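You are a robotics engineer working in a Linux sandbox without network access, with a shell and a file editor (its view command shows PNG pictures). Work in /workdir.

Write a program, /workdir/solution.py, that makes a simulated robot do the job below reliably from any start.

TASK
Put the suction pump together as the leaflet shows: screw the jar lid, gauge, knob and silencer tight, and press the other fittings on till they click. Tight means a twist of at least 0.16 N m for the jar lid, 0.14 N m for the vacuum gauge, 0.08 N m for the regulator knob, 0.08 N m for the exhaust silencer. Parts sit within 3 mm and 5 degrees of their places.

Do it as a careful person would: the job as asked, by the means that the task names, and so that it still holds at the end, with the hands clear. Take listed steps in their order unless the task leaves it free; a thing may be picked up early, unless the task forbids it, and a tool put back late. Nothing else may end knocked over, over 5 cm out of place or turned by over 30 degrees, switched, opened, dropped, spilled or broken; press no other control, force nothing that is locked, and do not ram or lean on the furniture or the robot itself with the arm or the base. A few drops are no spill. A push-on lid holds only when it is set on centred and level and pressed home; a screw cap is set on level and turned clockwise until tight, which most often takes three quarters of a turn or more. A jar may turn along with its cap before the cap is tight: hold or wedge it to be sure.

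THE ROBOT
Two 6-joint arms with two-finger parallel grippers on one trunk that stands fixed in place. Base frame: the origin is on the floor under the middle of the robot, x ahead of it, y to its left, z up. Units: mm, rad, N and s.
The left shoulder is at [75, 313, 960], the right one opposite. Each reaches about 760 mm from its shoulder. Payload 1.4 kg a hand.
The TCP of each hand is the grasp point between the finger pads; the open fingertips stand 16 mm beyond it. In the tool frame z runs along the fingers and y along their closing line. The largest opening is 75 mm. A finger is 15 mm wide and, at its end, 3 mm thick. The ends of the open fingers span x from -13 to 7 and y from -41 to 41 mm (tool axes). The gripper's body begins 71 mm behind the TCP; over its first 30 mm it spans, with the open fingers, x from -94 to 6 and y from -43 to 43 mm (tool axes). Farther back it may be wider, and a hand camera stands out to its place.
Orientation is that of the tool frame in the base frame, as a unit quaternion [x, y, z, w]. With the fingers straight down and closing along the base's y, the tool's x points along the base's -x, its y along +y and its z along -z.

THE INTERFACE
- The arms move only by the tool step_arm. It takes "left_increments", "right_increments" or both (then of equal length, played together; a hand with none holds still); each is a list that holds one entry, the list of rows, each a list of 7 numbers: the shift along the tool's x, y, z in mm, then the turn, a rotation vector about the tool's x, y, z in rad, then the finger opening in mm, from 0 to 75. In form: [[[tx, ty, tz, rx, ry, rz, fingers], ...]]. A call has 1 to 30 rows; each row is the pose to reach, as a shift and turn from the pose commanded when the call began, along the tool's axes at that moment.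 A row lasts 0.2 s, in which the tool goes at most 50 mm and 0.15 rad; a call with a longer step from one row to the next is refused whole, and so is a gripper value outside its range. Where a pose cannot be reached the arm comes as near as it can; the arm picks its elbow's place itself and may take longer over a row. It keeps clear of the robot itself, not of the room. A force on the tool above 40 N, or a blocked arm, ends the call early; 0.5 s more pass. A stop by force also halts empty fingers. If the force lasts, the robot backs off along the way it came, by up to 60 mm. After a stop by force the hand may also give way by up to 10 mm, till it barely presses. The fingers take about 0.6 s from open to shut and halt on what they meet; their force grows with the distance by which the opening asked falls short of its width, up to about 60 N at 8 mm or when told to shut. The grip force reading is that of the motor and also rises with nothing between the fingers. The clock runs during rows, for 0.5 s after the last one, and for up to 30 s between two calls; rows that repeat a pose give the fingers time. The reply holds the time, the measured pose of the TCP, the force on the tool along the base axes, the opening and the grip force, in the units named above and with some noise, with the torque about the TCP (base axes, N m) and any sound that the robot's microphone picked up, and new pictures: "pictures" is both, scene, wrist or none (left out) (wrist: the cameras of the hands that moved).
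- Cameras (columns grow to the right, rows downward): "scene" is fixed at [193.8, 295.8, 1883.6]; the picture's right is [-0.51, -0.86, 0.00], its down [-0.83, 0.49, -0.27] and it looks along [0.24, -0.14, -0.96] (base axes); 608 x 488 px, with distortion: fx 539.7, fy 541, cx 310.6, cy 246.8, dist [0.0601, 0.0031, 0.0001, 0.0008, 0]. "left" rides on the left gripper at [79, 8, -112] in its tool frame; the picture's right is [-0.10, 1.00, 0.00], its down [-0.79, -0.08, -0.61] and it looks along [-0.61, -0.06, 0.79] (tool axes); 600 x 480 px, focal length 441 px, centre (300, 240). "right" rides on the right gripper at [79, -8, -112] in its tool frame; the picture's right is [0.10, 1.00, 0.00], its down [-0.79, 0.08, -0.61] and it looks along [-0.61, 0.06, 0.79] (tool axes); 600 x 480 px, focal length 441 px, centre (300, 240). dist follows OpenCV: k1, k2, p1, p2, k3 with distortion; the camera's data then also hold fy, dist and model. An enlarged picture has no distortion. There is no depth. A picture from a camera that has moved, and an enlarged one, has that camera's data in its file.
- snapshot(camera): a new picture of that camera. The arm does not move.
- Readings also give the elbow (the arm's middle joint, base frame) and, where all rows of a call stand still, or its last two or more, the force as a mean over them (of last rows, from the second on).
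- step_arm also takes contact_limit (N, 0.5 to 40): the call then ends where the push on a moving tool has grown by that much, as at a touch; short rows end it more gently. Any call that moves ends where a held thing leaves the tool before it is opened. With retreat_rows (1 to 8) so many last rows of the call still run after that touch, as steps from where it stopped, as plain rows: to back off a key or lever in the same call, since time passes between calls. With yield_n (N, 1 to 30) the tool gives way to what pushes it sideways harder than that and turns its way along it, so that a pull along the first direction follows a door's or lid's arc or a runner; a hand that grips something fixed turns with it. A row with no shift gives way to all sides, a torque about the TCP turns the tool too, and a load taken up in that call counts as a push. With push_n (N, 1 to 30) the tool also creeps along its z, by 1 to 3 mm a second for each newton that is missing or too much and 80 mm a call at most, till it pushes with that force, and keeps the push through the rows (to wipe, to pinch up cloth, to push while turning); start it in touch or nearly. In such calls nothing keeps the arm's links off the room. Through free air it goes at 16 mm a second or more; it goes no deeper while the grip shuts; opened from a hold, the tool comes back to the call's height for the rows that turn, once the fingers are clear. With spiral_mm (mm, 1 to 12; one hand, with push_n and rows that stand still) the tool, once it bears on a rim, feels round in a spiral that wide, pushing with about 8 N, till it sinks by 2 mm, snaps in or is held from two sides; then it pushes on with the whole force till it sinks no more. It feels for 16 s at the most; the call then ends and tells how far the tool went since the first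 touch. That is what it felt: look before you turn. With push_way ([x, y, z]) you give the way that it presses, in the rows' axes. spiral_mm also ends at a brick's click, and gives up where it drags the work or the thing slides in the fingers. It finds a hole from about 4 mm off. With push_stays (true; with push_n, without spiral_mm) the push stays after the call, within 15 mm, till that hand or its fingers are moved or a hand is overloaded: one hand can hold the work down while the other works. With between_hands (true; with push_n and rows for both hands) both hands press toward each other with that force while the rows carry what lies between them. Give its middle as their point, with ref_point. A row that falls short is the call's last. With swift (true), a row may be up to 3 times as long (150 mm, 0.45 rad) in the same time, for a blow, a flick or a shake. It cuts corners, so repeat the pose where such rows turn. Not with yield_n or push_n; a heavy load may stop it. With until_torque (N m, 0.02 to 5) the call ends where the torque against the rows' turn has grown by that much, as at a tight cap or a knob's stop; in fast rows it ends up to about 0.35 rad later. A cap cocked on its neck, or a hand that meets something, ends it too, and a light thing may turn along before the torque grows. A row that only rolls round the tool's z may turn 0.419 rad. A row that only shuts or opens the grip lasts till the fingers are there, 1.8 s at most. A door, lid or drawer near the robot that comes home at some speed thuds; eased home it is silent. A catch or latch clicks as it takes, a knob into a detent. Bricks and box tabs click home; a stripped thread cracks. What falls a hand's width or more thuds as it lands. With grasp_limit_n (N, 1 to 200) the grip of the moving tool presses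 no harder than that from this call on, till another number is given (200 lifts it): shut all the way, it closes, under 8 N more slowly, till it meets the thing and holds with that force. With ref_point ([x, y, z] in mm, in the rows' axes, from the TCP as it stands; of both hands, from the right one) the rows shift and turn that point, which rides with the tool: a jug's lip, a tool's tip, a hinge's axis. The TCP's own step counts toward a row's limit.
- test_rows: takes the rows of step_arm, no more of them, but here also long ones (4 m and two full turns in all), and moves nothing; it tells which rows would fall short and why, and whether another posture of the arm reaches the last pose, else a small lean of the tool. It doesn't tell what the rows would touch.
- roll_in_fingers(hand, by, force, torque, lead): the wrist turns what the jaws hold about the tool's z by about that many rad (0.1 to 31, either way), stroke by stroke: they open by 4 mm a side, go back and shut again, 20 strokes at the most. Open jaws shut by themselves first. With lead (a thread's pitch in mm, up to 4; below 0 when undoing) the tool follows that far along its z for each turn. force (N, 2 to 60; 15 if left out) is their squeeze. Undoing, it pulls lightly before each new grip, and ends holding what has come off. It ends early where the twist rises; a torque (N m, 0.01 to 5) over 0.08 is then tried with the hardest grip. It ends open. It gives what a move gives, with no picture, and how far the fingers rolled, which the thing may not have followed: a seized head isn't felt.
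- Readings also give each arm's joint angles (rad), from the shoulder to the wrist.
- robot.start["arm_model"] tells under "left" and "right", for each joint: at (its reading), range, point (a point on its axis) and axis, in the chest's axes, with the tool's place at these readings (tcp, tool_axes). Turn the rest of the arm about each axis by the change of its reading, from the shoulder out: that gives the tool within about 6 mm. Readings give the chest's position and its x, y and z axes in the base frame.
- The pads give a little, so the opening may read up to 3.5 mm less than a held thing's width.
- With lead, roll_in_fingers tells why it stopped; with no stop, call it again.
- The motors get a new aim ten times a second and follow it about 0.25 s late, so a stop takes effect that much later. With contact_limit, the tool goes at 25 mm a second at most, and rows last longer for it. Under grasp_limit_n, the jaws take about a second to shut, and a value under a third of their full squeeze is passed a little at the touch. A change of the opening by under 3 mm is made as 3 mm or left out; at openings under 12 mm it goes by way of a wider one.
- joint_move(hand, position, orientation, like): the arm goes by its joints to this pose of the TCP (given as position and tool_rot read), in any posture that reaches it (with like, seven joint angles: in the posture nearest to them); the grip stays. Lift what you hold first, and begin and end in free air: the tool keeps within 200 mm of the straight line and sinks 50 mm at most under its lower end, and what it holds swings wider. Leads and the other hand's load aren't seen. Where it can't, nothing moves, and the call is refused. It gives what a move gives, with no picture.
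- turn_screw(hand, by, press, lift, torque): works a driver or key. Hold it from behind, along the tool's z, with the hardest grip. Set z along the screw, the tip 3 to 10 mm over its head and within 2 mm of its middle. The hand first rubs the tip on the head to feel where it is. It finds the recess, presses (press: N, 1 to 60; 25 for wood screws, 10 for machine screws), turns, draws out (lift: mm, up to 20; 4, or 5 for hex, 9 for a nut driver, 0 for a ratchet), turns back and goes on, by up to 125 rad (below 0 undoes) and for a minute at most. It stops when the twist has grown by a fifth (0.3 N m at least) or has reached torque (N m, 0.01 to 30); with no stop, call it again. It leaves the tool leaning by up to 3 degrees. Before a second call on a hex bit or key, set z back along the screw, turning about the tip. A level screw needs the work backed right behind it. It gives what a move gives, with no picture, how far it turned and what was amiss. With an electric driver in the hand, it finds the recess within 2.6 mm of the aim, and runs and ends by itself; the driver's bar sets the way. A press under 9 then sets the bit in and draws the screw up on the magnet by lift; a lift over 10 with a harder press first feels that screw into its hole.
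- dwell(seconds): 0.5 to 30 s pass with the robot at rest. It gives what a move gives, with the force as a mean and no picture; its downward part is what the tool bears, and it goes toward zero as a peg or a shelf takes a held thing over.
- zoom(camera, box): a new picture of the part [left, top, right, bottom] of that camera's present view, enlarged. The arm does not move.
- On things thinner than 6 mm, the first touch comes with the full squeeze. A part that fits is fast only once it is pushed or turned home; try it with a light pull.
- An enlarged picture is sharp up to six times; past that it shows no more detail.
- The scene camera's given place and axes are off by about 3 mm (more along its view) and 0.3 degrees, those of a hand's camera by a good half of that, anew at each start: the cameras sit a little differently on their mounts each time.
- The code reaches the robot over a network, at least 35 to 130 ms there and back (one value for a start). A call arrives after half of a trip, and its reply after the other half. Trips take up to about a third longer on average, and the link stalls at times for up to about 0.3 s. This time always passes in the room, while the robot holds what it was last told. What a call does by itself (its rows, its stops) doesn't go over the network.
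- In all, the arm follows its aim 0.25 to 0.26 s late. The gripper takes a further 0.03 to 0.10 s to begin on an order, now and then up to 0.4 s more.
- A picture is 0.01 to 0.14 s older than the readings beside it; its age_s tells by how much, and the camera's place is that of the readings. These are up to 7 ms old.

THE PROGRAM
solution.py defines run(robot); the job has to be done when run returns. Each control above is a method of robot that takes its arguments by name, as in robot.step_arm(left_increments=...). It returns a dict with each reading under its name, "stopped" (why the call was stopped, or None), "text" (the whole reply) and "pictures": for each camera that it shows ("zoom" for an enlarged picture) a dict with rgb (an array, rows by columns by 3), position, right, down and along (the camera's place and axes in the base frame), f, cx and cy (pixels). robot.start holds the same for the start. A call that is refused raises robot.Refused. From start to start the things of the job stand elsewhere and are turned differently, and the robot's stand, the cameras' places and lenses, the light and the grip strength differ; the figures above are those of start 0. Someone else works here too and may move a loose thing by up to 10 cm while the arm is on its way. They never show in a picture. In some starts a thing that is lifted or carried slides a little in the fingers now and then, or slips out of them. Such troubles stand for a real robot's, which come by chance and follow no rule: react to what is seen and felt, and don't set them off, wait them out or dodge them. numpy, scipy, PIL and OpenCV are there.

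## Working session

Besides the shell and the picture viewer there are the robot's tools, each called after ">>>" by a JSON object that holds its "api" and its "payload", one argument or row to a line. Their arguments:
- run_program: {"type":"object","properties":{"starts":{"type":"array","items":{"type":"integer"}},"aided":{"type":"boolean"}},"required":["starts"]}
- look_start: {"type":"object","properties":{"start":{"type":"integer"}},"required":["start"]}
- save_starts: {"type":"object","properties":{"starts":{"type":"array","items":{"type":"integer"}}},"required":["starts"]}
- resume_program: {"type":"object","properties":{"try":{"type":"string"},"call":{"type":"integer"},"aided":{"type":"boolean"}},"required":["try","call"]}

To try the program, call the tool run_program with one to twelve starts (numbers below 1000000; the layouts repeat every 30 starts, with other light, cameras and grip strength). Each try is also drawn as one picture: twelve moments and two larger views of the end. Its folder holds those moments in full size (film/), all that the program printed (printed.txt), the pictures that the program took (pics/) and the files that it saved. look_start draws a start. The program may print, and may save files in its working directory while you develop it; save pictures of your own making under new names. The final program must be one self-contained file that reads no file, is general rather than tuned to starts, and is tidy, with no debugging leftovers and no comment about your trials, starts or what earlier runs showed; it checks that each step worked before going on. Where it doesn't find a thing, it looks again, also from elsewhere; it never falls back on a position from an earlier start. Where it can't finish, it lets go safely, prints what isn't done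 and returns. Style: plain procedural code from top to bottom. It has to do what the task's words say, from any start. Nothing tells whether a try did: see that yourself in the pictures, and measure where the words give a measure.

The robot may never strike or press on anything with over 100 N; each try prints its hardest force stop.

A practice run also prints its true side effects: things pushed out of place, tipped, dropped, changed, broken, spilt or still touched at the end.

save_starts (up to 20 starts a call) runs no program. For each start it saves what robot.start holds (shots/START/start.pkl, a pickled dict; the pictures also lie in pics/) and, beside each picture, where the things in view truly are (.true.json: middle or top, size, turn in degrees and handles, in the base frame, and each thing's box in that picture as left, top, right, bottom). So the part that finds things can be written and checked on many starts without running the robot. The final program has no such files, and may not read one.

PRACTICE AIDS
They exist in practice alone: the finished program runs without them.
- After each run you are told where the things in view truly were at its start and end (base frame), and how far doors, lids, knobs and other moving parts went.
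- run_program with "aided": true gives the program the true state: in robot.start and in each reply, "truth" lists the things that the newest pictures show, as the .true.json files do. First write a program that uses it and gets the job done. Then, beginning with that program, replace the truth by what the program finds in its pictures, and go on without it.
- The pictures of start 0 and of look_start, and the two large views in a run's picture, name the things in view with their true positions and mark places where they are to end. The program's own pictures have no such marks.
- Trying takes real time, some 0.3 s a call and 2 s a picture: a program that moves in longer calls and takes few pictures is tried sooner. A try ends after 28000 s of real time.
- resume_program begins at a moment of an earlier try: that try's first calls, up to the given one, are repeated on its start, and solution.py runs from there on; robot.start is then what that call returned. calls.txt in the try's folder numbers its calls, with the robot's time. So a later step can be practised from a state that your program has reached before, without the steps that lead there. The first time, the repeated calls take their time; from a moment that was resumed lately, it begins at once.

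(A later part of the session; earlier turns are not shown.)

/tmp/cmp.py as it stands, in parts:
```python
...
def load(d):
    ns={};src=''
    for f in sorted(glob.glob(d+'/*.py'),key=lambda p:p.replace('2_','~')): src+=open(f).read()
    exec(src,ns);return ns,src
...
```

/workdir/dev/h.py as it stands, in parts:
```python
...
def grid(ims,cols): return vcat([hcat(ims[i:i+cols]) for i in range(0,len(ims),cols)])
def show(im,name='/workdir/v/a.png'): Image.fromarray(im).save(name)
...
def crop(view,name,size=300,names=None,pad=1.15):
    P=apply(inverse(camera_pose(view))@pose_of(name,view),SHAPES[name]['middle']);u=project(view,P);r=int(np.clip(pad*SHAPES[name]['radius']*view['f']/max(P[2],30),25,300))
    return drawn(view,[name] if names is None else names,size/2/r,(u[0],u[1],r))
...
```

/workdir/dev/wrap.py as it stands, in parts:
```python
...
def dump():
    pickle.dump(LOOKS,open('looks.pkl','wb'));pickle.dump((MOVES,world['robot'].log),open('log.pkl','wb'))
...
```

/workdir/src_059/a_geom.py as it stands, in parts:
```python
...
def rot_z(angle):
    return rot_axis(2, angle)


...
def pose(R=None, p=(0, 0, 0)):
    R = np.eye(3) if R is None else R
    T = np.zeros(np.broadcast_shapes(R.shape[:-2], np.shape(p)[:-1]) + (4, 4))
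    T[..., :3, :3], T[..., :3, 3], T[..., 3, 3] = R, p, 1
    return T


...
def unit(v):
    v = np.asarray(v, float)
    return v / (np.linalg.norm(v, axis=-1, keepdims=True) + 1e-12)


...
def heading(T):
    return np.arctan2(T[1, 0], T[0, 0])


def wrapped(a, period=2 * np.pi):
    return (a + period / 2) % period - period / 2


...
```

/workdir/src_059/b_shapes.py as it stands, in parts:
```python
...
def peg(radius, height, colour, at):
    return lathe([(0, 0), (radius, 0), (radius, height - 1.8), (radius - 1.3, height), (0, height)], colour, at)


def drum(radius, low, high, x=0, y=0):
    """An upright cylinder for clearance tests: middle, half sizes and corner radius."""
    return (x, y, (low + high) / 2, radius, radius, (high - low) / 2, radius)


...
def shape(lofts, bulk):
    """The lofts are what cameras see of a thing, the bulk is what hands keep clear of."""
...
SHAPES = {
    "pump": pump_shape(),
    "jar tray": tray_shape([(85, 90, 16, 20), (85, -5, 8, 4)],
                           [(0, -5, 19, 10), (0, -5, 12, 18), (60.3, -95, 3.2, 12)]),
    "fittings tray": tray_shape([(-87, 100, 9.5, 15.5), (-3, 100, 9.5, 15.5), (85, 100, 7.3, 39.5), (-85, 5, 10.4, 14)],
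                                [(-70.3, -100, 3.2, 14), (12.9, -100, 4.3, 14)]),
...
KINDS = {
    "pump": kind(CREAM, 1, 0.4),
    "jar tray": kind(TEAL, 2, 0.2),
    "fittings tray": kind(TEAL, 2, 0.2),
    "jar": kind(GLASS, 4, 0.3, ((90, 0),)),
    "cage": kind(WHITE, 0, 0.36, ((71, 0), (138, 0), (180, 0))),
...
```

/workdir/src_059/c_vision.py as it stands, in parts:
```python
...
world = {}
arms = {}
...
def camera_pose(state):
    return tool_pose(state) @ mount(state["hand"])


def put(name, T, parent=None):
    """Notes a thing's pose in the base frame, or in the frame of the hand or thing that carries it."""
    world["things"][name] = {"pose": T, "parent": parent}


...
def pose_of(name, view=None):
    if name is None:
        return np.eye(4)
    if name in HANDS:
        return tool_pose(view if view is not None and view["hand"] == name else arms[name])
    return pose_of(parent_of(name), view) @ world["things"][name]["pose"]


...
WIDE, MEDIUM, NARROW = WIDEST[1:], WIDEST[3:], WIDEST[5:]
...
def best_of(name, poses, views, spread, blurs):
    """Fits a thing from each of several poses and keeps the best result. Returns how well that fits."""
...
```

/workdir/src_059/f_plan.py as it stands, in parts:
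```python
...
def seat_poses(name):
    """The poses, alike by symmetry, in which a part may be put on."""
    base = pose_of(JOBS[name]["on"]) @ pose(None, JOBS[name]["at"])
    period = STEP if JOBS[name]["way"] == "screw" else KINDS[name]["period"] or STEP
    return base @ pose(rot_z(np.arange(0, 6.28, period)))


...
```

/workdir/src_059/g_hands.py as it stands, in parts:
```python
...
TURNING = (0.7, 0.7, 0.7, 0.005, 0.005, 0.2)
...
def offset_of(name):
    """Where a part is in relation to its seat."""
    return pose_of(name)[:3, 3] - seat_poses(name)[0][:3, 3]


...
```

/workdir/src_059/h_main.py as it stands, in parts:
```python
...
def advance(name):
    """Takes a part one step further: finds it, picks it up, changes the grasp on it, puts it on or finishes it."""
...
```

>>> {"api": "run_program", "payload": {
  "starts": [318,320,321,322,323,325,326,327,328,329]
}}

```text
start 318: the program ran to its end; ended at 1299 s after 641 calls; force stops 0; side effects: none; picture: runs/061_start318/film.png
truly, at the start (base frame, mm): pump unit middle [431.0, 28.0, 799.0], turned 21.0 degrees; collection jar middle [534.0, 407.0, 794.0], turned 179.0 degrees; float cage middle [518.0, 279.0, 768.0], turned 8.0 degrees; float ball middle [448.0, 265.0, 753.0], turned -90.0 degrees; jar gasket middle [448.0, 350.0, 756.0], turned -90.0 degrees; wand holster middle [620.0, 431.0, 783.0], turned -88.0 degrees; suction wand middle [536.0, -331.0, 813.0], turned -89.0 degrees; jar lid middle [443.0, 430.0, 764.0], turned -90.0 degrees; patient elbow middle [352.0, 290.0, 757.0], turned -90.0 degrees; bacteria filter middle [322.0, -163.0, 767.0], turned -57.0 degrees; link pipe middle [331.0, -370.0, 766.0], turned -61.0 degrees; vacuum gauge middle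 [411.0, -277.0, 759.0], turned -166.0 degrees; regulator knob middle [422.0, -362.0, 758.0], turned -124.0 degrees; exhaust silencer middle [560.0, -291.0, 756.0], turned 172.0 degrees; carrying handle middle [533.0, -201.0, 777.0], turned -89.0 degrees; jar tray middle [453.0, 350.0, 752.0], turned -90.0 degrees
truly, at the end (base frame, mm): pump unit middle [431.0, 28.0, 799.0], turned 21.0 degrees; collection jar middle [349.0, -4.0, 810.0], turned 111.0 degrees; wand holster middle [308.0, 37.0, 802.0], turned -157.0 degrees; suction wand middle [307.0, 38.0, 833.0], turned -38.0 degrees; jar lid middle [349.0, -4.0, 870.0], turned 35.0 degrees; patient elbow middle [364.0, -26.0, 889.0], turned 34.0 degrees; bacteria filter middle [426.0, 26.0, 867.0], turned -48.0 degrees; link pipe middle [388.0, 11.0, 900.0], turned 21.0 degrees; vacuum gauge middle [541.0, 26.0, 858.0], turned -128.0 degrees; regulator knob middle [485.0, -5.0, 857.0], turned -73.0 degrees; exhaust silencer middle [523.0, 90.0, 863.0], turned -29.0 degrees; carrying handle middle [451.0, 100.0, 877.0], turned -158.0 degrees; jar tray middle [453.0, 348.0, 752.0], turned -90.0 degrees; fittings tray middle [433.0, -249.0, 762.0], turned -89.0 degrees
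The pump is assembled.

start 320: the program ran to its end; ended at 1404 s after 650 calls; force stops 0; side effects: none; picture: runs/061_start320/film.png
truly, at the start (base frame, mm): pump unit middle [467.0, 85.0, 799.0], turned 15.0 degrees; collection jar middle [522.0, 349.0, 794.0], turned -78.0 degrees; float cage middle [546.0, 444.0, 768.0], turned -43.0 degrees; float ball middle [440.0, 270.0, 753.0], turned -93.0 degrees; jar gasket middle [445.0, 355.0, 756.0], turned -93.0 degrees; wand holster middle [639.0, 273.0, 783.0], turned -84.0 degrees; suction wand middle [531.0, -336.0, 813.0], turned -94.0 degrees; jar lid middle [445.0, 435.0, 764.0], turned -93.0 degrees; patient elbow middle [345.0, 301.0, 757.0], turned -93.0 degrees; bacteria filter middle [424.0, -160.0, 767.0], turned 153.0 degrees; link pipe middle [531.0, -222.0, 752.0], turned 178.0 degrees; vacuum gauge middle [351.0, -152.0, 759.0], turned 73.0 degrees; regulator knob middle [387.0, -290.0, 758.0], turned 100.0 degrees; exhaust silencer middle [407.0, -238.0, 757.0], turned -3.0 degrees; carrying handle middle [580.0, -155.0, 775.0], turned 154.0 degrees; jar tray middle [450.0, 355.0, 752.0], turned -93.0 degrees
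truly, at the end (base frame, mm): pump unit middle [467.0, 85.0, 799.0], turned 15.0 degrees; collection jar middle [381.0, 63.0, 810.0], turned -75.0 degrees; wand holster middle [345.0, 109.0, 802.0], turned -144.0 degrees; suction wand middle [345.0, 109.0, 833.0], turned -46.0 degrees; jar lid middle [381.0, 63.0, 870.0], turned 44.0 degrees; patient elbow middle [400.0, 44.0, 889.0], turned 45.0 degrees; bacteria filter middle [462.0, 83.0, 867.0], turned -149.0 degrees; link pipe middle [422.0, 73.0, 900.0], turned 15.0 degrees; vacuum gauge middle [576.0, 70.0, 858.0], turned 103.0 degrees; regulator knob middle [516.0, 46.0, 857.0], turned 131.0 degrees; exhaust silencer middle [565.0, 135.0, 863.0], turned 176.0 degrees; carrying handle middle [495.0, 154.0, 877.0], turned 15.0 degrees; jar tray middle [449.0, 355.0, 752.0], turned -94.0 degrees; fittings tray middle [435.0, -249.0, 762.0], turned -94.0 degrees
lid: the lid doesn't show where it was
handle: the way is out of the right arm's reach
The pump is assembled.

start 321: the program ran to its end; ended at 1466 s after 697 calls; force stops 0; side effects: none; picture: runs/061_start321/film.png
truly, at the start (base frame, mm): pump unit middle [530.0, 6.0, 799.0], turned 94.0 degrees; collection jar middle [589.0, 367.0, 794.0], turned 114.0 degrees; float cage middle [696.0, 248.0, 764.0], turned -23.0 degrees; float ball middle [498.0, 215.0, 753.0], turned -90.0 degrees; jar gasket middle [498.0, 300.0, 756.0], turned -90.0 degrees; wand holster middle [675.0, 166.0, 783.0], turned -24.0 degrees; suction wand middle [603.0, -385.0, 813.0], turned -90.0 degrees; jar lid middle [493.0, 380.0, 764.0], turned -90.0 degrees; patient elbow middle [402.0, 240.0, 757.0], turned -90.0 degrees; bacteria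 filter middle [469.0, -212.0, 763.0], turned -17.0 degrees; link pipe middle [358.0, -256.0, 766.0], turned 129.0 degrees; vacuum gauge middle [531.0, -304.0, 759.0], turned -70.0 degrees; regulator knob middle [541.0, -416.0, 758.0], turned -34.0 degrees; exhaust silencer middle [473.0, -311.0, 757.0], turned 25.0 degrees; carrying handle middle [596.0, -204.0, 775.0], turned -107.0 degrees; jar tray middle [503.0, 300.0, 752.0], turned -90.0 degrees
truly, at the end (base frame, mm): pump unit middle [530.0, 7.0, 799.0], turned 95.0 degrees; collection jar middle [537.0, -81.0, 810.0], turned 96.0 degrees; float cage middle [537.0, -81.0, 848.0], turned -61.0 degrees; wand holster middle [486.0, -109.0, 802.0], turned -20.0 degrees; suction wand middle [486.0, -109.0, 833.0], turned -55.0 degrees; jar lid middle [537.0, -81.0, 870.0], turned 18.0 degrees; patient elbow middle [545.0, -106.0, 889.0], turned 16.0 degrees; bacteria filter middle [530.0, 2.0, 867.0], turned -42.0 degrees; link pipe middle [533.0, -39.0, 900.0], turned 95.0 degrees; vacuum gauge middle [563.0, 112.0, 858.0], turned -36.0 degrees; regulator knob middle [576.0, 49.0, 857.0], turned 1.0 degrees; exhaust silencer middle [497.0, 113.0, 863.0], turned -31.0 degrees; carrying handle middle [466.0, 47.0, 877.0], turned -85.0 degrees; fittings tray middle [503.0, -300.0, 762.0], turned -90.0 degrees
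The pump is assembled.

start 322: the program ran to its end; ended at 1337 s after 651 calls; force stops 0; side effects: none; picture: runs/061_start322/film.png
truly, at the start (base frame, mm): pump unit middle [439.0, 79.0, 799.0], turned -22.0 degrees; collection jar middle [469.0, 453.0, 794.0], turned -83.0 degrees; float cage middle [528.0, 330.0, 768.0], turned -57.0 degrees; float ball middle [398.0, 315.0, 753.0], turned -90.0 degrees; jar gasket middle [398.0, 400.0, 756.0], turned -90.0 degrees; wand holster middle [578.0, 459.0, 783.0], turned 134.0 degrees; suction wand middle [520.0, -282.0, 813.0], turned -83.0 degrees; jar lid middle [393.0, 480.0, 764.0], turned -90.0 degrees; patient elbow middle [302.0, 340.0, 757.0], turned -90.0 degrees; bacteria filter middle [452.0, -154.0, 767.0], turned 76.0 degrees; link pipe middle [335.0, -312.0, 752.0], turned -164.0 degrees; vacuum gauge middle [458.0, -295.0, 759.0], turned 80.0 degrees; regulator knob middle [335.0, -270.0, 758.0], turned -88.0 degrees; exhaust silencer middle [350.0, -207.0, 757.0], turned -129.0 degrees; carrying handle middle [549.0, -229.0, 775.0], turned 21.0 degrees; jar tray middle [403.0, 400.0, 752.0], turned -90.0 degrees
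truly, at the end (base frame, mm): pump unit middle [439.0, 79.0, 799.0], turned -22.0 degrees; collection jar middle [357.0, 112.0, 810.0], turned -112.0 degrees; wand holster middle [356.0, 172.0, 802.0], turned 22.0 degrees; suction wand middle [355.0, 171.0, 833.0], turned -60.0 degrees; jar lid middle [357.0, 112.0, 870.0], turned 22.0 degrees; patient elbow middle [366.0, 87.0, 889.0], turned 17.0 degrees; bacteria filter middle [434.0, 81.0, 867.0], turned 146.0 degrees; link pipe middle [396.0, 96.0, 900.0], turned -23.0 degrees; vacuum gauge middle [517.0, 1.0, 858.0], turned 103.0 degrees; regulator knob middle [455.0, 18.0, 857.0], turned -20.0 degrees; exhaust silencer middle [548.0, 60.0, 863.0], turned 0.0 degrees; carrying handle middle [503.0, 117.0, 877.0], turned 158.0 degrees; jar tray middle [404.0, 400.0, 752.0], turned -90.0 degrees; fittings tray middle [412.0, -209.0, 762.0], turned -83.0 degrees
The pump is assembled.

start 323: the program ran to its end; ended at 1165 s after 572 calls; force stops 0; side effects: none; picture: runs/061_start323/film.png
truly, at the start (base frame, mm): pump unit middle [401.0, 164.0, 799.0], turned 177.0 degrees; collection jar middle [492.0, 545.0, 794.0], turned -87.0 degrees; float cage middle [575.0, 357.0, 764.0], turned -65.0 degrees; float ball middle [406.0, 375.0, 753.0], turned -87.0 degrees; jar gasket middle [401.0, 460.0, 756.0], turned -87.0 degrees; wand holster middle [619.0, 474.0, 783.0], turned -100.0 degrees; suction wand middle [512.0, -252.0, 813.0], turned -86.0 degrees; jar lid middle [392.0, 539.0, 764.0], turned -87.0 degrees; patient elbow middle [308.0, 395.0, 757.0], turned -87.0 degrees; bacteria filter middle [452.0, -83.0, 767.0], turned -102.0 degrees; link pipe middle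 [326.0, -149.0, 752.0], turned 161.0 degrees; vacuum gauge middle [453.0, -189.0, 759.0], turned 160.0 degrees; regulator knob middle [377.0, -250.0, 758.0], turned -14.0 degrees; exhaust silencer middle [314.0, -264.0, 757.0], turned -34.0 degrees; carrying handle middle [504.0, -122.0, 777.0], turned -86.0 degrees; jar tray middle [406.0, 460.0, 752.0], turned -87.0 degrees
truly, at the end (base frame, mm): pump unit middle [400.0, 164.0, 799.0], turned 177.0 degrees; collection jar middle [488.0, 160.0, 810.0], turned -93.0 degrees; float cage middle [487.0, 160.0, 848.0], turned -89.0 degrees; wand holster middle [510.0, 105.0, 802.0], turned -69.0 degrees; suction wand middle [510.0, 106.0, 833.0], turned -16.0 degrees; jar lid middle [488.0, 160.0, 870.0], turned 40.0 degrees; patient elbow middle [505.0, 140.0, 889.0], turned 40.0 degrees; bacteria filter middle [405.0, 164.0, 867.0], turned -75.0 degrees; link pipe middle [447.0, 162.0, 900.0], turned 177.0 degrees; vacuum gauge middle [301.0, 211.0, 858.0], turned -158.0 degrees; exhaust silencer middle [291.0, 146.0, 863.0], turned 62.0 degrees; carrying handle middle [353.0, 106.0, 877.0], turned 177.0 degrees; jar tray middle [405.0, 459.0, 752.0], turned -87.0 degrees
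The pump is assembled.

start 325: the program ran to its end; ended at 1396 s after 641 calls; force stops 0; side effects: none; picture: runs/061_start325/film.png
truly, at the start (base frame, mm): pump unit middle [379.0, 147.0, 799.0], turned -23.0 degrees; collection jar middle [600.0, 430.0, 790.0], turned 77.0 degrees; float cage middle [528.0, 515.0, 768.0], turned 178.0 degrees; float ball middle [390.0, 333.0, 753.0], turned -91.0 degrees; jar gasket middle [391.0, 418.0, 756.0], turned -91.0 degrees; wand holster middle [516.0, 369.0, 786.0], turned -179.0 degrees; suction wand middle [491.0, -226.0, 813.0], turned -87.0 degrees; jar lid middle [387.0, 498.0, 764.0], turned -91.0 degrees; patient elbow middle [294.0, 359.0, 757.0], turned -91.0 degrees; bacteria filter middle [389.0, -60.0, 768.0], turned -87.0 degrees; link pipe middle [300.0, -157.0, 752.0], turned 61.0 degrees; vacuum gauge middle [399.0, -126.0, 759.0], turned -154.0 degrees; regulator knob middle [374.0, -209.0, 758.0], turned 133.0 degrees; exhaust silencer middle [272.0, -227.0, 757.0], turned -93.0 degrees; carrying handle middle [509.0, -137.0, 776.0], turned 114.0 degrees; jar tray middle [396.0, 418.0, 752.0], turned -91.0 degrees
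truly, at the end (base frame, mm): pump unit middle [379.0, 147.0, 799.0], turned -23.0 degrees; collection jar middle [298.0, 181.0, 810.0], turned 67.0 degrees; wand holster middle [297.0, 240.0, 802.0], turned 157.0 degrees; suction wand middle [297.0, 239.0, 833.0], turned -66.0 degrees; jar lid middle [298.0, 181.0, 870.0], turned 35.0 degrees; patient elbow middle [312.0, 160.0, 889.0], turned 31.0 degrees; bacteria filter middle [374.0, 149.0, 867.0], turned -65.0 degrees; link pipe middle [336.0, 165.0, 900.0], turned -23.0 degrees; vacuum gauge middle [456.0, 69.0, 858.0], turned -131.0 degrees; regulator knob middle [394.0, 86.0, 857.0], turned -85.0 degrees; exhaust silencer middle [488.0, 127.0, 863.0], turned -106.0 degrees; carrying handle middle [444.0, 185.0, 877.0], turned 157.0 degrees; jar tray middle [395.0, 419.0, 752.0], turned -91.0 degrees
knob: the way is out of the right arm's reach
The pump is assembled.

start 326: the program ran to its end; ended at 1612 s after 787 calls; force stops 0; side effects: none; picture: runs/061_start326/film.png
truly, at the start (base frame, mm): pump unit middle [517.0, 151.0, 799.0], turned 165.0 degrees; collection jar middle [570.0, 543.0, 794.0], turned -89.0 degrees; float cage middle [677.0, 436.0, 764.0], turned -52.0 degrees; float ball middle [476.0, 377.0, 753.0], turned -89.0 degrees; jar gasket middle [475.0, 462.0, 756.0], turned -89.0 degrees; wand holster middle [587.0, 433.0, 786.0], turned -29.0 degrees; suction wand middle [629.0, -227.0, 813.0], turned -86.0 degrees; jar lid middle [470.0, 542.0, 764.0], turned -89.0 degrees; patient elbow middle [380.0, 401.0, 757.0], turned -89.0 degrees; bacteria filter middle [495.0, -61.0, 767.0], turned 145.0 degrees; link pipe middle [431.0, -77.0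, 752.0], turned 35.0 degrees; vacuum gauge middle [458.0, -180.0, 759.0], turned 163.0 degrees; regulator knob middle [565.0, -141.0, 758.0], turned 106.0 degrees; exhaust silencer middle [430.0, -257.0, 757.0], turned -34.0 degrees; carrying handle middle [621.0, -74.0, 752.0], turned -101.0 degrees; jar tray middle [480.0, 462.0, 752.0], turned -89.0 degrees
truly, at the end (base frame, mm): pump unit middle [501.0, 159.0, 799.0], turned 169.0 degrees; collection jar middle [588.0, 141.0, 810.0], turned -101.0 degrees; float cage middle [587.0, 141.0, 848.0], turned 41.0 degrees; wand holster middle [601.0, 84.0, 802.0], turned -25.0 degrees; suction wand middle [601.0, 84.0, 833.0], turned -51.0 degrees; jar lid middle [588.0, 141.0, 870.0], turned 48.0 degrees; patient elbow middle [607.0, 123.0, 889.0], turned 45.0 degrees; bacteria filter middle [506.0, 158.0, 867.0], turned -136.0 degrees; link pipe middle [547.0, 150.0, 900.0], turned 168.0 degrees; vacuum gauge middle [410.0, 220.0, 858.0], turned -159.0 degrees; regulator knob middle [474.0, 215.0, 857.0], turned 152.0 degrees; exhaust silencer middle [391.0, 157.0, 863.0], turned 59.0 degrees; carrying handle middle [445.0, 109.0, 877.0], turned -11.0 degrees; jar tray middle [480.0, 462.0, 752.0], turned -89.0 degrees
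cage: the fingers closed to 35 mm, which isn't its width
cage: the cage doesn't show where it was
wand: it has shifted
wand: it isn't on its seat
wand: it isn't on its seat
The pump is assembled.

start 327: the program ran to its end; ended at 1232 s after 587 calls; force stops 0; side effects: none; picture: runs/061_start327/film.png
truly, at the start (base frame, mm): pump unit middle [423.0, 160.0, 799.0], turned -151.0 degrees; collection jar middle [478.0, 535.0, 794.0], turned -95.0 degrees; float cage middle [583.0, 336.0, 764.0], turned 165.0 degrees; float ball middle [370.0, 378.0, 753.0], turned -95.0 degrees; jar gasket middle [377.0, 463.0, 756.0], turned -95.0 degrees; wand holster middle [647.0, 492.0, 783.0], turned 62.0 degrees; suction wand middle [520.0, -231.0, 813.0], turned -81.0 degrees; jar lid middle [379.0, 543.0, 764.0], turned -95.0 degrees; patient elbow middle [276.0, 411.0, 757.0], turned -95.0 degrees; bacteria filter middle [385.0, -120.0, 767.0], turned 123.0 degrees; link pipe middle [306.0, -150.0, 768.0], turned -81.0 degrees; vacuum gauge middle [403.0, -190.0, 759.0], turned -104.0 degrees; regulator knob middle [392.0, -260.0, 758.0], turned -90.0 degrees; exhaust silencer middle [294.0, -222.0, 757.0], turned 36.0 degrees; carrying handle middle [535.0, -92.0, 775.0], turned -152.0 degrees; jar tray middle [382.0, 462.0, 752.0], turned -95.0 degrees
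truly, at the end (base frame, mm): pump unit middle [423.0, 160.0, 799.0], turned -151.0 degrees; collection jar middle [501.0, 203.0, 810.0], turned -61.0 degrees; float cage middle [501.0, 203.0, 848.0], turned 156.0 degrees; wand holster middle [547.0, 168.0, 802.0], turned 107.0 degrees; suction wand middle [546.0, 169.0, 833.0], turned -39.0 degrees; jar lid middle [501.0, 203.0, 870.0], turned 26.0 degrees; patient elbow middle [512.0, 179.0, 889.0], turned 24.0 degrees; bacteria filter middle [428.0, 162.0, 867.0], turned 167.0 degrees; link pipe middle [464.0, 182.0, 900.0], turned -151.0 degrees; carrying handle middle [413.0, 86.0, 877.0], turned -151.0 degrees; jar tray middle [381.0, 461.0, 752.0], turned -95.0 degrees
wand: it has shifted
The pump is assembled.

start 328: the program ran to its end; ended at 1676 s after 832 calls; force stops 0; side effects: none; picture: runs/061_start328/film.png
truly, at the start (base frame, mm): pump unit middle [419.0, 157.0, 799.0], turned -171.0 degrees; collection jar middle [562.0, 341.0, 790.0], turned -101.0 degrees; float cage middle [464.0, 538.0, 768.0], turned -167.0 degrees; float ball middle [348.0, 365.0, 753.0], turned -90.0 degrees; jar gasket middle [348.0, 450.0, 756.0], turned -90.0 degrees; wand holster middle [661.0, 396.0, 783.0], turned -124.0 degrees; jar lid middle [343.0, 530.0, 764.0], turned -90.0 degrees; patient elbow middle [252.0, 390.0, 757.0], turned -90.0 degrees; bacteria filter middle [238.0, -225.0, 767.0], turned -81.0 degrees; link pipe middle [299.0, -51.0, 752.0], turned 19.0 degrees; vacuum gauge middle [372.0, -205.0, 759.0], turned 155.0 degrees; regulator knob middle [316.0, -100.0, 758.0], turned 37.0 degrees; exhaust silencer middle [499.0, -250.0, 756.0], turned -7.0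 degrees; carrying handle middle [497.0, -166.0, 775.0], turned 23.0 degrees; fittings tray middle [373.0, -138.0, 762.0], turned -94.0 degrees; jar tray middle [353.0, 450.0, 752.0], turned -90.0 degrees
truly, at the end (base frame, mm): pump unit middle [419.0, 157.0, 799.0], turned -171.0 degrees; collection jar middle [506.0, 171.0, 810.0], turned -80.0 degrees; wand holster middle [538.0, 122.0, 802.0], turned -83.0 degrees; suction wand middle [538.0, 121.0, 833.0], turned -40.0 degrees; jar lid middle [506.0, 171.0, 870.0], turned 39.0 degrees; patient elbow middle [523.0, 150.0, 889.0], turned 39.0 degrees; bacteria filter middle [424.0, 157.0, 867.0], turned 103.0 degrees; link pipe middle [465.0, 164.0, 900.0], turned -171.0 degrees; vacuum gauge middle [312.0, 182.0, 858.0], turned -152.0 degrees; regulator knob middle [374.0, 200.0, 857.0], turned 75.0 degrees; exhaust silencer middle [316.0, 116.0, 863.0], turned 100.0 degrees; carrying handle middle [384.0, 90.0, 877.0], turned 9.0 degrees; jar tray middle [353.0, 449.0, 752.0], turned -90.0 degrees
jar: the jar doesn't show where it was
jar: it doesn't go in
knob: it has shifted
gauge: it has shifted
filter: the filter doesn't show where it was
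pipe: it has shifted
pipe: the right arm was stopped in row 8 (right hand): the held thing left the tool; the commanded pose is now the measured one
pipe: the right arm didn't get where it was sent
pipe: something is in the hand's way
wand: it isn't on its seat
The pump is assembled.

start 329: the program ran to its end; ended at 1359 s after 671 calls; force stops 0; side effects: none; picture: runs/061_start329/film.png
truly, at the start (base frame, mm): pump unit middle [506.0, 65.0, 799.0], turned 168.0 degrees; collection jar middle [563.0, 418.0, 794.0], turned 18.0 degrees; float cage middle [584.0, 336.0, 768.0], turned -143.0 degrees; jar gasket middle [475.0, 382.0, 756.0], turned -88.0 degrees; wand holster middle [623.0, 218.0, 783.0], turned 6.0 degrees; suction wand middle [581.0, -350.0, 813.0], turned -83.0 degrees; jar lid middle [467.0, 462.0, 764.0], turned -88.0 degrees; patient elbow middle [382.0, 318.0, 757.0], turned -88.0 degrees; bacteria filter middle [425.0, -212.0, 767.0], turned -159.0 degrees; link pipe middle [324.0, -289.0, 766.0], turned -166.0 degrees; vacuum gauge middle [341.0, -203.0, 759.0], turned -59.0 degrees; regulator knob middle [367.0, -353.0, 758.0], turned -116.0 degrees; exhaust silencer middle [437.0, -343.0, 756.0], turned -14.0 degrees; carrying handle middle [588.0, -252.0, 776.0], turned 125.0 degrees; fittings tray middle [472.0, -277.0, 762.0], turned -83.0 degrees; jar tray middle [480.0, 382.0, 752.0], turned -88.0 degrees
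truly, at the end (base frame, mm): pump unit middle [479.0, 71.0, 799.0], turned 173.0 degrees; collection jar middle [566.0, 60.0, 810.0], turned -8.0 degrees; float cage middle [566.0, 60.0, 848.0], turned -166.0 degrees; wand holster middle [584.0, 3.0, 802.0], turned 38.0 degrees; suction wand middle [583.0, 4.0, 833.0], turned -29.0 degrees; jar lid middle [566.0, 60.0, 870.0], turned 36.0 degrees; patient elbow middle [582.0, 39.0, 889.0], turned 38.0 degrees; bacteria filter middle [484.0, 70.0, 867.0], turned -106.0 degrees; link pipe middle [525.0, 65.0, 900.0], turned 173.0 degrees; vacuum gauge middle [383.0, 125.0, 858.0], turned -16.0 degrees; exhaust silencer middle [369.0, 61.0, 863.0], turned -115.0 degrees; carrying handle middle [427.0, 17.0, 877.0], turned 173.0 degrees; jar tray middle [482.0, 381.0, 752.0], turned -87.0 degrees; fittings tray middle [471.0, -277.0, 762.0], turned -83.0 degrees
The pump is assembled.
```

```bash
cd /workdir; for d in runs/061_*; do echo "## $d"; cut -c1-140 $d/printed.txt; done
```

```text
## runs/061_start318
The pump is assembled.
## runs/061_start320
lid: the lid doesn't show where it was
handle: the way is out of the right arm's reach
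The pump is assembled.
## runs/061_start321
The pump is assembled.
## runs/061_start322
The pump is assembled.
## runs/061_start323
The pump is assembled.
## runs/061_start325
knob: the way is out of the right arm's reach
The pump is assembled.
## runs/061_start326
cage: the fingers closed to 35 mm, which isn't its width
cage: the cage doesn't show where it was
wand: it has shifted
wand: it isn't on its seat
wand: it isn't on its seat
The pump is assembled.
## runs/061_start327
wand: it has shifted
The pump is assembled.
## runs/061_start328
jar: the jar doesn't show where it was
jar: it doesn't go in
knob: it has shifted
gauge: it has shifted
filter: the filter doesn't show where it was
pipe: it has shifted
pipe: the right arm was stopped in row 8 (right hand): the held thing left the tool; the commanded pose is now the measured one
pipe: the right arm didn't get where it was sent
pipe: something is in the hand's way
wand: it isn't on its seat
The pump is assembled.
## runs/061_start329
The pump is assembled.
```

```bash
cd /workdir && export OMP_NUM_THREADS=1 OPENBLAS_NUM_THREADS=1; cat > dev/ey2.py <<'E'
"""ey2.py RUN...: believed minus true yaw of lid and elbow at acceptance, and the later drift"""
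exec(open('/workdir/dev/h.py').read())
rows=[]
for run in sys.argv[1:]:
  for D in sorted(glob.glob(f'/workdir/runs/{run}_*')):
    if not os.path.exists(D+'/log.pkl'): continue
    M,L=pickle.load(open(D+'/log.pkl','rb'))
    for n in sorted(int(p.split('_')[-1][:-4]) for p in glob.glob(D+'/cp_*.pkl')):
        (w,a),_,tr=pickle.load(open(f'{D}/cp_{n}.pkl','rb'))
        if 'elbow' in w['fitted']: break
    world.update(w);arms.update(a)
    ys={k:[] for k in ('jar lid','patient elbow','pump unit')}
    for m,(nm,kw,r) in L.items():
        for t in r.get('truth',[]):
            if t['name'] in ys: ys[t['name']].append((m,t['yaw']))
    at=lambda k,m:[y for j,y in ys[k] if j<=m][-1]
    W=lambda x:(x+180)%360-180
    h=lambda k:np.degrees(heading(pose_of(k)))
    p=W(h('pump')-at('pump unit',n))
    rows.append([W(h('lid')-at('jar lid',n)-p),W(h('elbow')-at('patient elbow',n)-p),W(h('elbow')-h('lid')),at('patient elbow',n)-at('jar lid',n),at('patient elbow',9999)-at('jar lid',9999)])
    if abs(rows[-1][4])>=2 or rows[-1][3]!=rows[-1][4]: print(D[-12:],n,np.round(rows[-1],1))
r=np.array(rows);r=np.c_[r,r[:,2]-r[:,3]];print('lid err, elbow err, believed, true, final, askew err');print(len(r),r.mean(0),r.std(0))
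E
python dev/ey2.py 053 054 056 059 060; grep -n -A5 '"elbow": shape' src/b_shapes.py; grep -n "^WIDE\|^NARROW\|^MEDIUM\|^SCATTERED\|^FIXED\|^SETTLED" src/*.py; sed -n '/^def make_view/,/^def /p;/^def best_of/,/^def /p' src/c_vision.py; grep -n -A4 "^def slim\|^def fat" dev/h.py
```

```text
053_start166 477 [-2.  -0.4 -0.4 -2.  -2. ]
054_start185 583 [ 0.4 -0.6  1.   2.   2. ]
054_start189 556 [-1.1 -0.4 -1.3 -2.  -2. ]
054_start191 413 [-3.3 -0.4 -0.2 -3.  -2. ]
054_start199 526 [-1.8 -0.2 -0.3 -2.  -2. ]
/056_start25 446 [0.5 0.7 0.2 0.  1. ]
/056_start59 517 [2.1 0.6 1.5 3.  3. ]
059_start211 533 [-2.8 -1.6 -0.8 -2.  -2. ]
059_start214 547 [1.5 0.1 0.7 2.  2. ]
059_start217 463 [-0.2 -1.   1.2  2.   2. ]
059_start219 678 [2.3 0.7 1.4 3.  4. ]
060_start246 529 [-1.5  0.6  0.1 -2.  -2. ]
060_start252 499 [ 0.3 -0.3  1.3  2.   2. ]
060_start253 502 [-2.3 -1.6 -0.3 -1.   0. ]
060_start256 480 [1.5 0.2 0.7 2.  2. ]
060_start257 521 [ 1.1 -1.2  0.8  3.   3. ]
lid err, elbow err, believed, true, final, askew err
46 [-0.25 -0.31 -0.1  -0.04  0.04 -0.06] [1.22 0.61 0.82 1.46 1.47 1.06]
164:    "elbow": shape([lathe([(0, 14), (4.2, 14), (4.2, 2.5), (6.3, 0), (7, 0), (7, 23.5), (5.3, 26), (0, 26)], YELLOW),
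165-                    lathe([(4.5, 4), (4.5, 12), (3, 20), (0, 20)], YELLOW, (0, 0, 19.7), rot_x(np.pi / 2))],
166-                   [drum(7, 0, 26), block(4.5, 10, 14.5, 23.5, 0, -10)]),
167-    "filter": shape([lathe([(0, 0), (4.7, 0), (5.9, 1.8), (5.9, 12), (22, 16.5), (22, 19.5), (22, 23.7), (22, 26.5),
168-                            (7, 32), (5.4, 32), (5.4, 44), (4.2, 46), (0, 46)], [WHITE] * 5 + [GREEN] + [WHITE] * 6)],
169-                    [drum(5.9, 0, 46), drum(14, 14, 29.5), drum(22, 16.5, 26.5)]),
src/c_vision.py:243:SETTLED = (2.0, 2.0, 0.05, 0.0002, 0.0002, 0.015)
src/c_vision.py:244:FIXED = (0.01, 0.01, 0.01, 0.0001, 0.0001, 0.0001)
src/c_vision.py:245:WIDEST = (40, 24, 15, 9, 5, 3, 1.6, 1)
src/c_vision.py:246:WIDE, MEDIUM, NARROW = WIDEST[1:], WIDEST[3:], WIDEST[5:]
src/c_vision.py:247:SCATTERED = (16, 1.6, 1)
def make_view(hand, picture):
    arm = arms[hand]
    view = {key: np.copy(arm[key]) for key in ("q", "lag", "levers")}
    view.update(hand=hand, error=np.zeros(6), f=picture["f"], c=np.array([picture["cx"], picture["cy"]]) - 0.5,
                fingers=hand_shape(max(arm["opening"], 0)),
                image=cv2.GaussianBlur(picture["rgb"].astype(np.float32), (0, 0), 0.7) * arm["gain"])
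    hidden = np.zeros(view["image"].shape[:2], np.uint8)
    for quad in project(view, apply(inverse(mount(hand)), view["fingers"]["quads"])):
        cv2.fillPoly(hidden, [np.rint(quad).astype(np.int32)], 1)
    view["clear"] = cv2.dilate(hidden, np.ones((9, 9), np.uint8)) == 0
    return view


def copies(views):
def best_of(name, poses, views, spread, blurs):
    """Fits a thing from each of several poses and keeps the best result. Returns how well that fits."""
    parent, results = parent_of(name), []
    for T in poses:
        put(name, inverse(pose_of(parent)) @ T, parent)
        share = fit(copies(views), {name: spread}, blurs, steady=True)[name][0]
        results.append((share, world["things"][name]["pose"]))
    share, T = max(results, key=lambda result: result[0])
    put(name, T, parent)
    return share


def locate(name, views):
124:def slim(v): return {**{k:x for k,x in v.items() if k not in('image','clear','fingers')},'mean':v['image'].mean((0,1),dtype=float)}
125:def fat(v,d):
126-    if 'image' in v: return {**v,'image':v['image'].astype(np.float32)}
127-    a=arms[v['hand']];o=a['opening'];a['opening']=v['opening']
128-    w=make_view(v['hand'],dict(rgb=np.array(Image.open(f"{d}/snap_{v['n']}.png")),f=v['f'],cx=0,cy=0));a['opening']=o
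129-    w=make_view2(v,w);w['image']*=(v['mean']/w['image'].mean((0,1),dtype=float)).astype(np.float32);return w
```

```bash
cd /workdir && export OMP_NUM_THREADS=1 OPENBLAS_NUM_THREADS=1; cat > dev/lidv.py <<'E'
"""lidv.py RUN...: replay the lid's finishing from the logs, save the inspection views"""
exec(open('/workdir/dev/h.py').read())
class Replay:
    Refused=KeyError
    def __init__(s,D,L,n): s.D,s.L,s.n=D,L,n
    def __getattr__(s,name):
        def call(**kw):
            s.n+=1;nm,_,r=s.L[s.n];assert nm==name,(nm,name,s.n)
            if name=='snapshot': r['pictures'][kw['camera']]['rgb']=np.array(Image.open(f'{s.D}/snap_{s.n}.png'))
            return r
        return call
import copy
_settle=settle
class Done(Exception): pass
def settle(views,moved):
    _settle(views,moved);OUT.append(views);raise Done
for run in sys.argv[1:]:
  for D in sorted(glob.glob(f'/workdir/runs/{run}_*')):
    M,L=pickle.load(open(D+'/log.pkl','rb'))
    n=int([l for l in open(D+'/o.txt') if '== lid jar' in l][-1].split('#')[1].split()[0])
    (w,a),_,tr=pickle.load(open(f'{D}/cp_{n}.pkl','rb'));world.update(w);arms.update(a);R=world['robot']=Replay(D,L,n);OUT=[]
    try: advance('lid')
    except Done: pass
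    for m in range(n,R.n+1):
        for t in L[m][2].get('truth',[]): tr[t['name']]=t
    end=[t['yaw'] for m in L for t in L[m][2].get('truth',[]) if t['name']=='jar lid'][-1]
    del world['robot'];pickle.dump((world,arms,OUT[0],tr,end),open(f'/tmp/lid_{D[-3:]}.pkl','wb'))
E
python dev/lidv.py 059 & python dev/lidv.py 060; wait; cat > dev/lidt.py <<'E'
exec(open('/workdir/dev/h.py').read())
ims=[];E=[]
for p in sorted(glob.glob('/tmp/lid_*.pkl')):
    w,a,views,tr,end=pickle.load(open(p,'rb'));world.update(w);arms.update(a);name='lid'
    best_of(name, seat_poses(name), views, TURNING, NARROW)
    best_of(name, pose_of(name) @ pose(rot_z(np.array([-0.15, 0, 0.15]))), views, TURNING, NARROW * 4)
    e=np.degrees(wrapped(heading(pose_of('lid'))-heading(pose_of('pump'))-np.radians(tr['jar lid']['yaw']-tr['pump unit']['yaw'])));E.append(e)
    print(p[-7:-4],'%.1f'%e,offset_of('lid').round(1),'later',end-tr['jar lid']['yaw'],end=' | ')
    if abs(e)>1.7 and len(ims)<12: ims+=[crop(v,'lid',300,pad=0.85) for v in views]
print(np.std(E));show(grid(ims,4))
E
python dev/lidt.py
```

```text
210 0.1 [ 0.4 -0.2  0.7] later 0.0 | 211 -1.8 [0.6 0.2 0.7] later 0.0 | 212 -0.2 [-0.   0.   1.1] later 0.0 | 213 0.8 [-0.4 -0.1  1.8] later 0.0 | 214 0.5 [ 0.1 -0.   1.8] later -1.0 | 217 -1.2 [-0.5  0.4  2. ] later 0.0 | 218 -1.8 [-0.4 -0.2  2. ] later -1.0 | 219 1.3 [-0.2 -0.3  1. ] later -1.0 | 229 -1.2 [ 0.  -0.   0.7] later 0.0 | 234 1.4 [-0.3  0.2  1.6] later 1.0 | 245 -1.7 [ 0.2 -0.   1.2] later 0.0 | 246 0.2 [ 0.2 -0.2  2.1] later 1.0 | 250 -0.5 [-0.1 -0.5  0.4] later 0.0 | 251 0.2 [-0.1 -0.2  0.8] later 0.0 | 252 0.3 [ 0.6 -0.3  2. ] later 0.0 | 253 0.1 [ 0.4 -0.   2.1] later 1.0 | 254 -1.4 [0.2 0.1 1.5] later 1.0 | 255 1.1 [ 0.2 -0.3  0.7] later 1.0 | 256 0.5 [ 0.2 -0.1  0.9] later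 -1.0 | 257 0.1 [-0.2 -0.5  1.5] later -1.0 | 1.006865807008522
```

View /workdir/v/a.png

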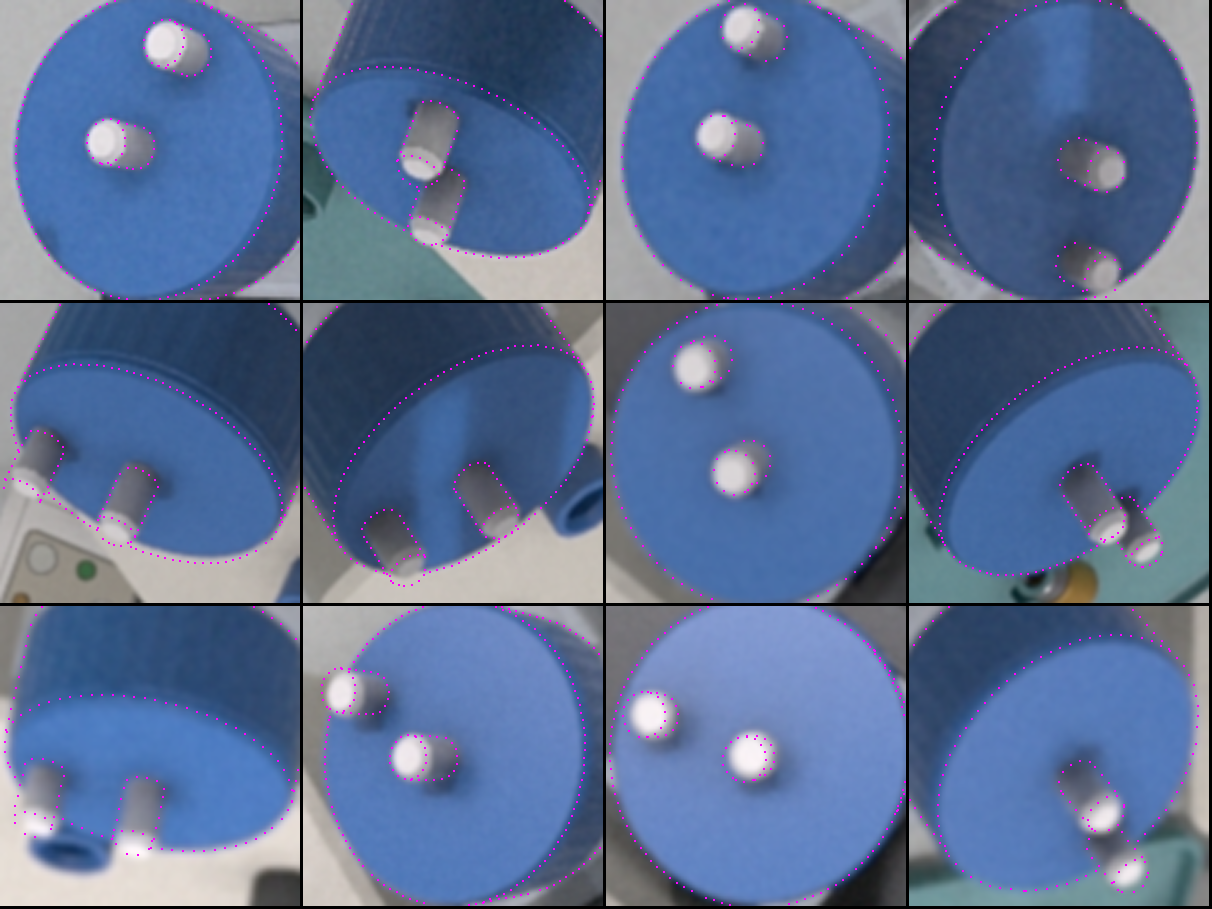

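```bash
cd /workdir && export OMP_NUM_THREADS=1 OPENBLAS_NUM_THREADS=1; sed -n '/^def fit(/,/^def /p;/^def solids_in/,/^def /p' src/c_vision.py | head -75; sed -n '/^def peg/,/^def /p' src/b_shapes.py; cat > dev/lidt.py <<'E'
exec(open('/workdir/dev/h.py').read())
SHAPES['pegs']=shape([peg(4, 13.3, WHITE, (0, y, 26.3)) for y in (0,-20.3)],[drum(4,20,40)]);KINDS['pegs']=KINDS['lid']
E=[];ALL=[]
for p in sorted(glob.glob('/tmp/lid_*.pkl')):
    w,a,views,tr,end=pickle.load(open(p,'rb'));world.update(w);arms.update(a);name='lid'
    err=lambda n:np.degrees(wrapped(heading(pose_of(n))-heading(pose_of('pump'))-np.radians(tr['jar lid']['yaw']-tr['pump unit']['yaw'])))
    best_of(name, seat_poses(name), views, TURNING, NARROW)
    best_of(name, pose_of(name) @ pose(rot_z(np.array([-0.15, 0, 0.15]))), views, TURNING, NARROW * 4)
    e=err('lid');T=pose_of('lid');A=[];B=[];S=[];Z=[]
    for v in views: best_of('lid',[T],[v],(2,2,2,.005,.005,.2),NARROW*3);A.append(err('lid'))
    del world['things']['lid'];put('pegs',T)
    for v in views: S.append(best_of('pegs',[T],[v],TURNING,NARROW*2));B.append(err('pegs'));Z.append(-unit(T[:3,3]-camera_pose(v)[:3,3])[2])
    ALL.append((B,S,Z))
    E.append([e,np.mean(A),np.median(A),np.mean(B),np.median(B),np.average(B,weights=np.array(Z)**4)]);print(p[-7:-4],'%.1f'%e,np.round(B,1),np.round(Z,1))
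print(np.mean(E,0),np.std(E,0),np.abs(E).max(0))
E
python dev/lidt.py
```

```text
def solids_in(view, without=()):
    """The known things as (shape, pose) in a view's camera frame."""
    to_camera = inverse(camera_pose(view))
    solids = [(SHAPES[name], to_camera @ pose_of(name, view)) for name in world["things"] if name not in without]
    other = OTHER[view["hand"]]
    return solids + ([(hand_shape(arms[other]["opening"]), to_camera @ pose_of(other))] if held_by(other) else [])


def cast(solids, rays):
def fit(views, spreads, blurs=MEDIUM, calibrate=False, steady=False):
    """Moves the named things, each within its spread, and the cameras until outlines and pictures agree.

    Returns for each thing the share of its outline that the pictures bear out, and the number of points in view.
    """
    if not views:
        return {name: (0, 0) for name in spreads}
    priors = {**spreads, **{id(view["error"]): JOINT_SPREAD / (8 if steady else 1) for view in views}}
    values = {**{name: np.zeros(6) for name in spreads}, **{id(view["error"]): view["error"] for view in views}}
    if calibrate:
        priors.update({hand: CALIBRATION_SPREAD for hand in HANDS})
        values.update({hand: arms[hand]["calibration"] for hand in HANDS})
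    ends = np.cumsum([len(spread) for spread in priors.values()])
    slots = {key: np.arange(end - len(priors[key]), end) for key, end in zip(priors, ends)}
    stiffness = 1 / np.concatenate(list(priors.values())) ** 2
    begun = {name: world["things"][name]["pose"] @ pose(None, SHAPES[name]["middle"]) for name in spreads}
    origin = np.concatenate([values[key] for key in priors]) * steady
    for blur in blurs:
        blocks = []
        for view in views:
            to_camera = inverse(camera_pose(view))
            lines = {name: outline(view, SHAPES[name], to_camera @ pose_of(name, view), solids_in(view, [name]),
                                   3 if name in PARTS else 5 + blur / 2) for name in spreads}
            if calibrate:
                line = outline(view, view["fingers"], inverse(mount(view["hand"])), [], 8, masked=False)
                tips = (apply(mount(view["hand"]), line["points"])[:, 2] > -30) & (line["outer"] != BLACK)
                lines[view["hand"]] = {key: value[tips] for key, value in line.items()}
            for name, line in lines.items():
                if len(line["uv"]) > 3:
                    effects = sensitivities(view, name, line, calibrate)
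                    effects = {key: effect for key, effect in effects.items() if key in slots}
                    reach = int(2.2 * (min(blur, 4) if name in HANDS else blur) + 2)
                    offsets, weights = edge_candidates(view, line, reach)
                    blocks.append({"name": name, "slot": np.concatenate([slots[key] for key in effects]),
                                   "effect": np.hstack(list(effects.values())), "offsets": offsets, "weights": weights})
        present = np.concatenate([values[key] for key in priors]) - origin
        if blocks and blur == SCATTERED[0]:
            step = best_step(blocks, stiffness, present)
        else:
            step = improved(blocks, stiffness, present, 0 * present, [blur] * 5)
        for key, slot in slots.items():
            values[key] += step[slot]
        for name, T in begun.items():
            moved = nudged(T, values[name])
            if name in PARTS and not KINDS[name]["period"]:
                moved[:3, :3] = T[:3, :3] if name == "ball" else swing(T[:3, 2], moved[:3, 2]) @ T[:3, :3]
            world["things"][name]["pose"] = moved @ pose(None, -SHAPES[name]["middle"])
    pulls = [(block["name"], edge_pulls(block, step, blur).max(1)) for block in blocks]
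    support = {name: np.concatenate([[]] + [borne for each, borne in pulls if each == name]) for name in spreads}
    return {name: (borne.sum() / (len(borne) + 3), len(borne)) for name, borne in support.items()}


# ---------------------------------------------------------------- searching for things


def unclaimed(view, without):
def peg(radius, height, colour, at):
    return lathe([(0, 0), (radius, 0), (radius, height - 1.8), (radius - 1.3, height), (0, height)], colour, at)


def drum(radius, low, high, x=0, y=0):
210 0.1 [-10.7   0.7  -3.5   1.6] [0.5 0.6 0.9 0.5]
211 -1.8 [-2.6  0.5 -1.5  0. ] [0.9 0.6 0.9 0.9]
212 -0.2 [-0.1  1.4  0.8 -0.6] [0.6 0.6 0.6 0.8]
213 0.8 [  0.6 -12.9   1.1   2. ] [0.5 0.6 0.9 0.6]
214 0.5 [-9.8  0.5  1.5  5.1] [0.5 0.6 0.6 0.9]
217 -1.2 [-4.1 -0.3  1.  -0.2] [0.6 0.6 0.7 0.9]
218 -1.8 [ 4.  -8.  -2.1 -1.5] [0.6 0.6 1.  0.6]
219 1.3 [1.  0.4 3.4 4.6] [0.6 0.6 0.6 0.9]
229 -1.2 [-4.5 -8.6 -1.6 -1.2] [0.6 0.6 0.9 1. ]
234 1.4 [4.1 0.4 1.9 3.1] [0.6 0.6 0.5 0.9]
245 -1.7 [-4.4 -1.4  0.  -2.3] [0.5 0.9 1.  0.7]
246 0.2 [ 1.1 -1.  -1.9 -1.4] [0.6 0.6 0.5 0.9]
250 -0.5 [-2.7 -0.6 -0.6  0.4] [0.6 0.9 1.  0.9]
251 0.2 [-10.1   0.4   0.4  -0.9] [0.6 0.6 1.  0.6]
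252 0.3 [ 3.1 -0.2 -0.9  1.6] [0.6 0.6 0.6 0.5]
253 0.1 [ 2.3  0.   0.6 -1.7] [0.5 0.9 0.9 0.9]
254 -1.4 [-4.3 -9.8 -0.1 -1.6] [0.6 0.6 1.  1. ]
255 1.1 [ 1.5 -5.1  2.3  7.7] [0.6 0.5 0.9 1. ]
256 0.5 [-7.7 -1.5 -0.3 -2.4] [0.6 0.7 0.9 1. ]
257 0.1 [ 2.5 -0.1 -1.7  1.6] [0.6 0.6 0.6 0.9]
[-0.16 -0.57 -0.33 -0.91 -0.27 -0.  ] [1.01 1.24 1.13 1.87 1.57 2.01] [1.79 2.49 2.68 3.98 3.08 4.53]
```

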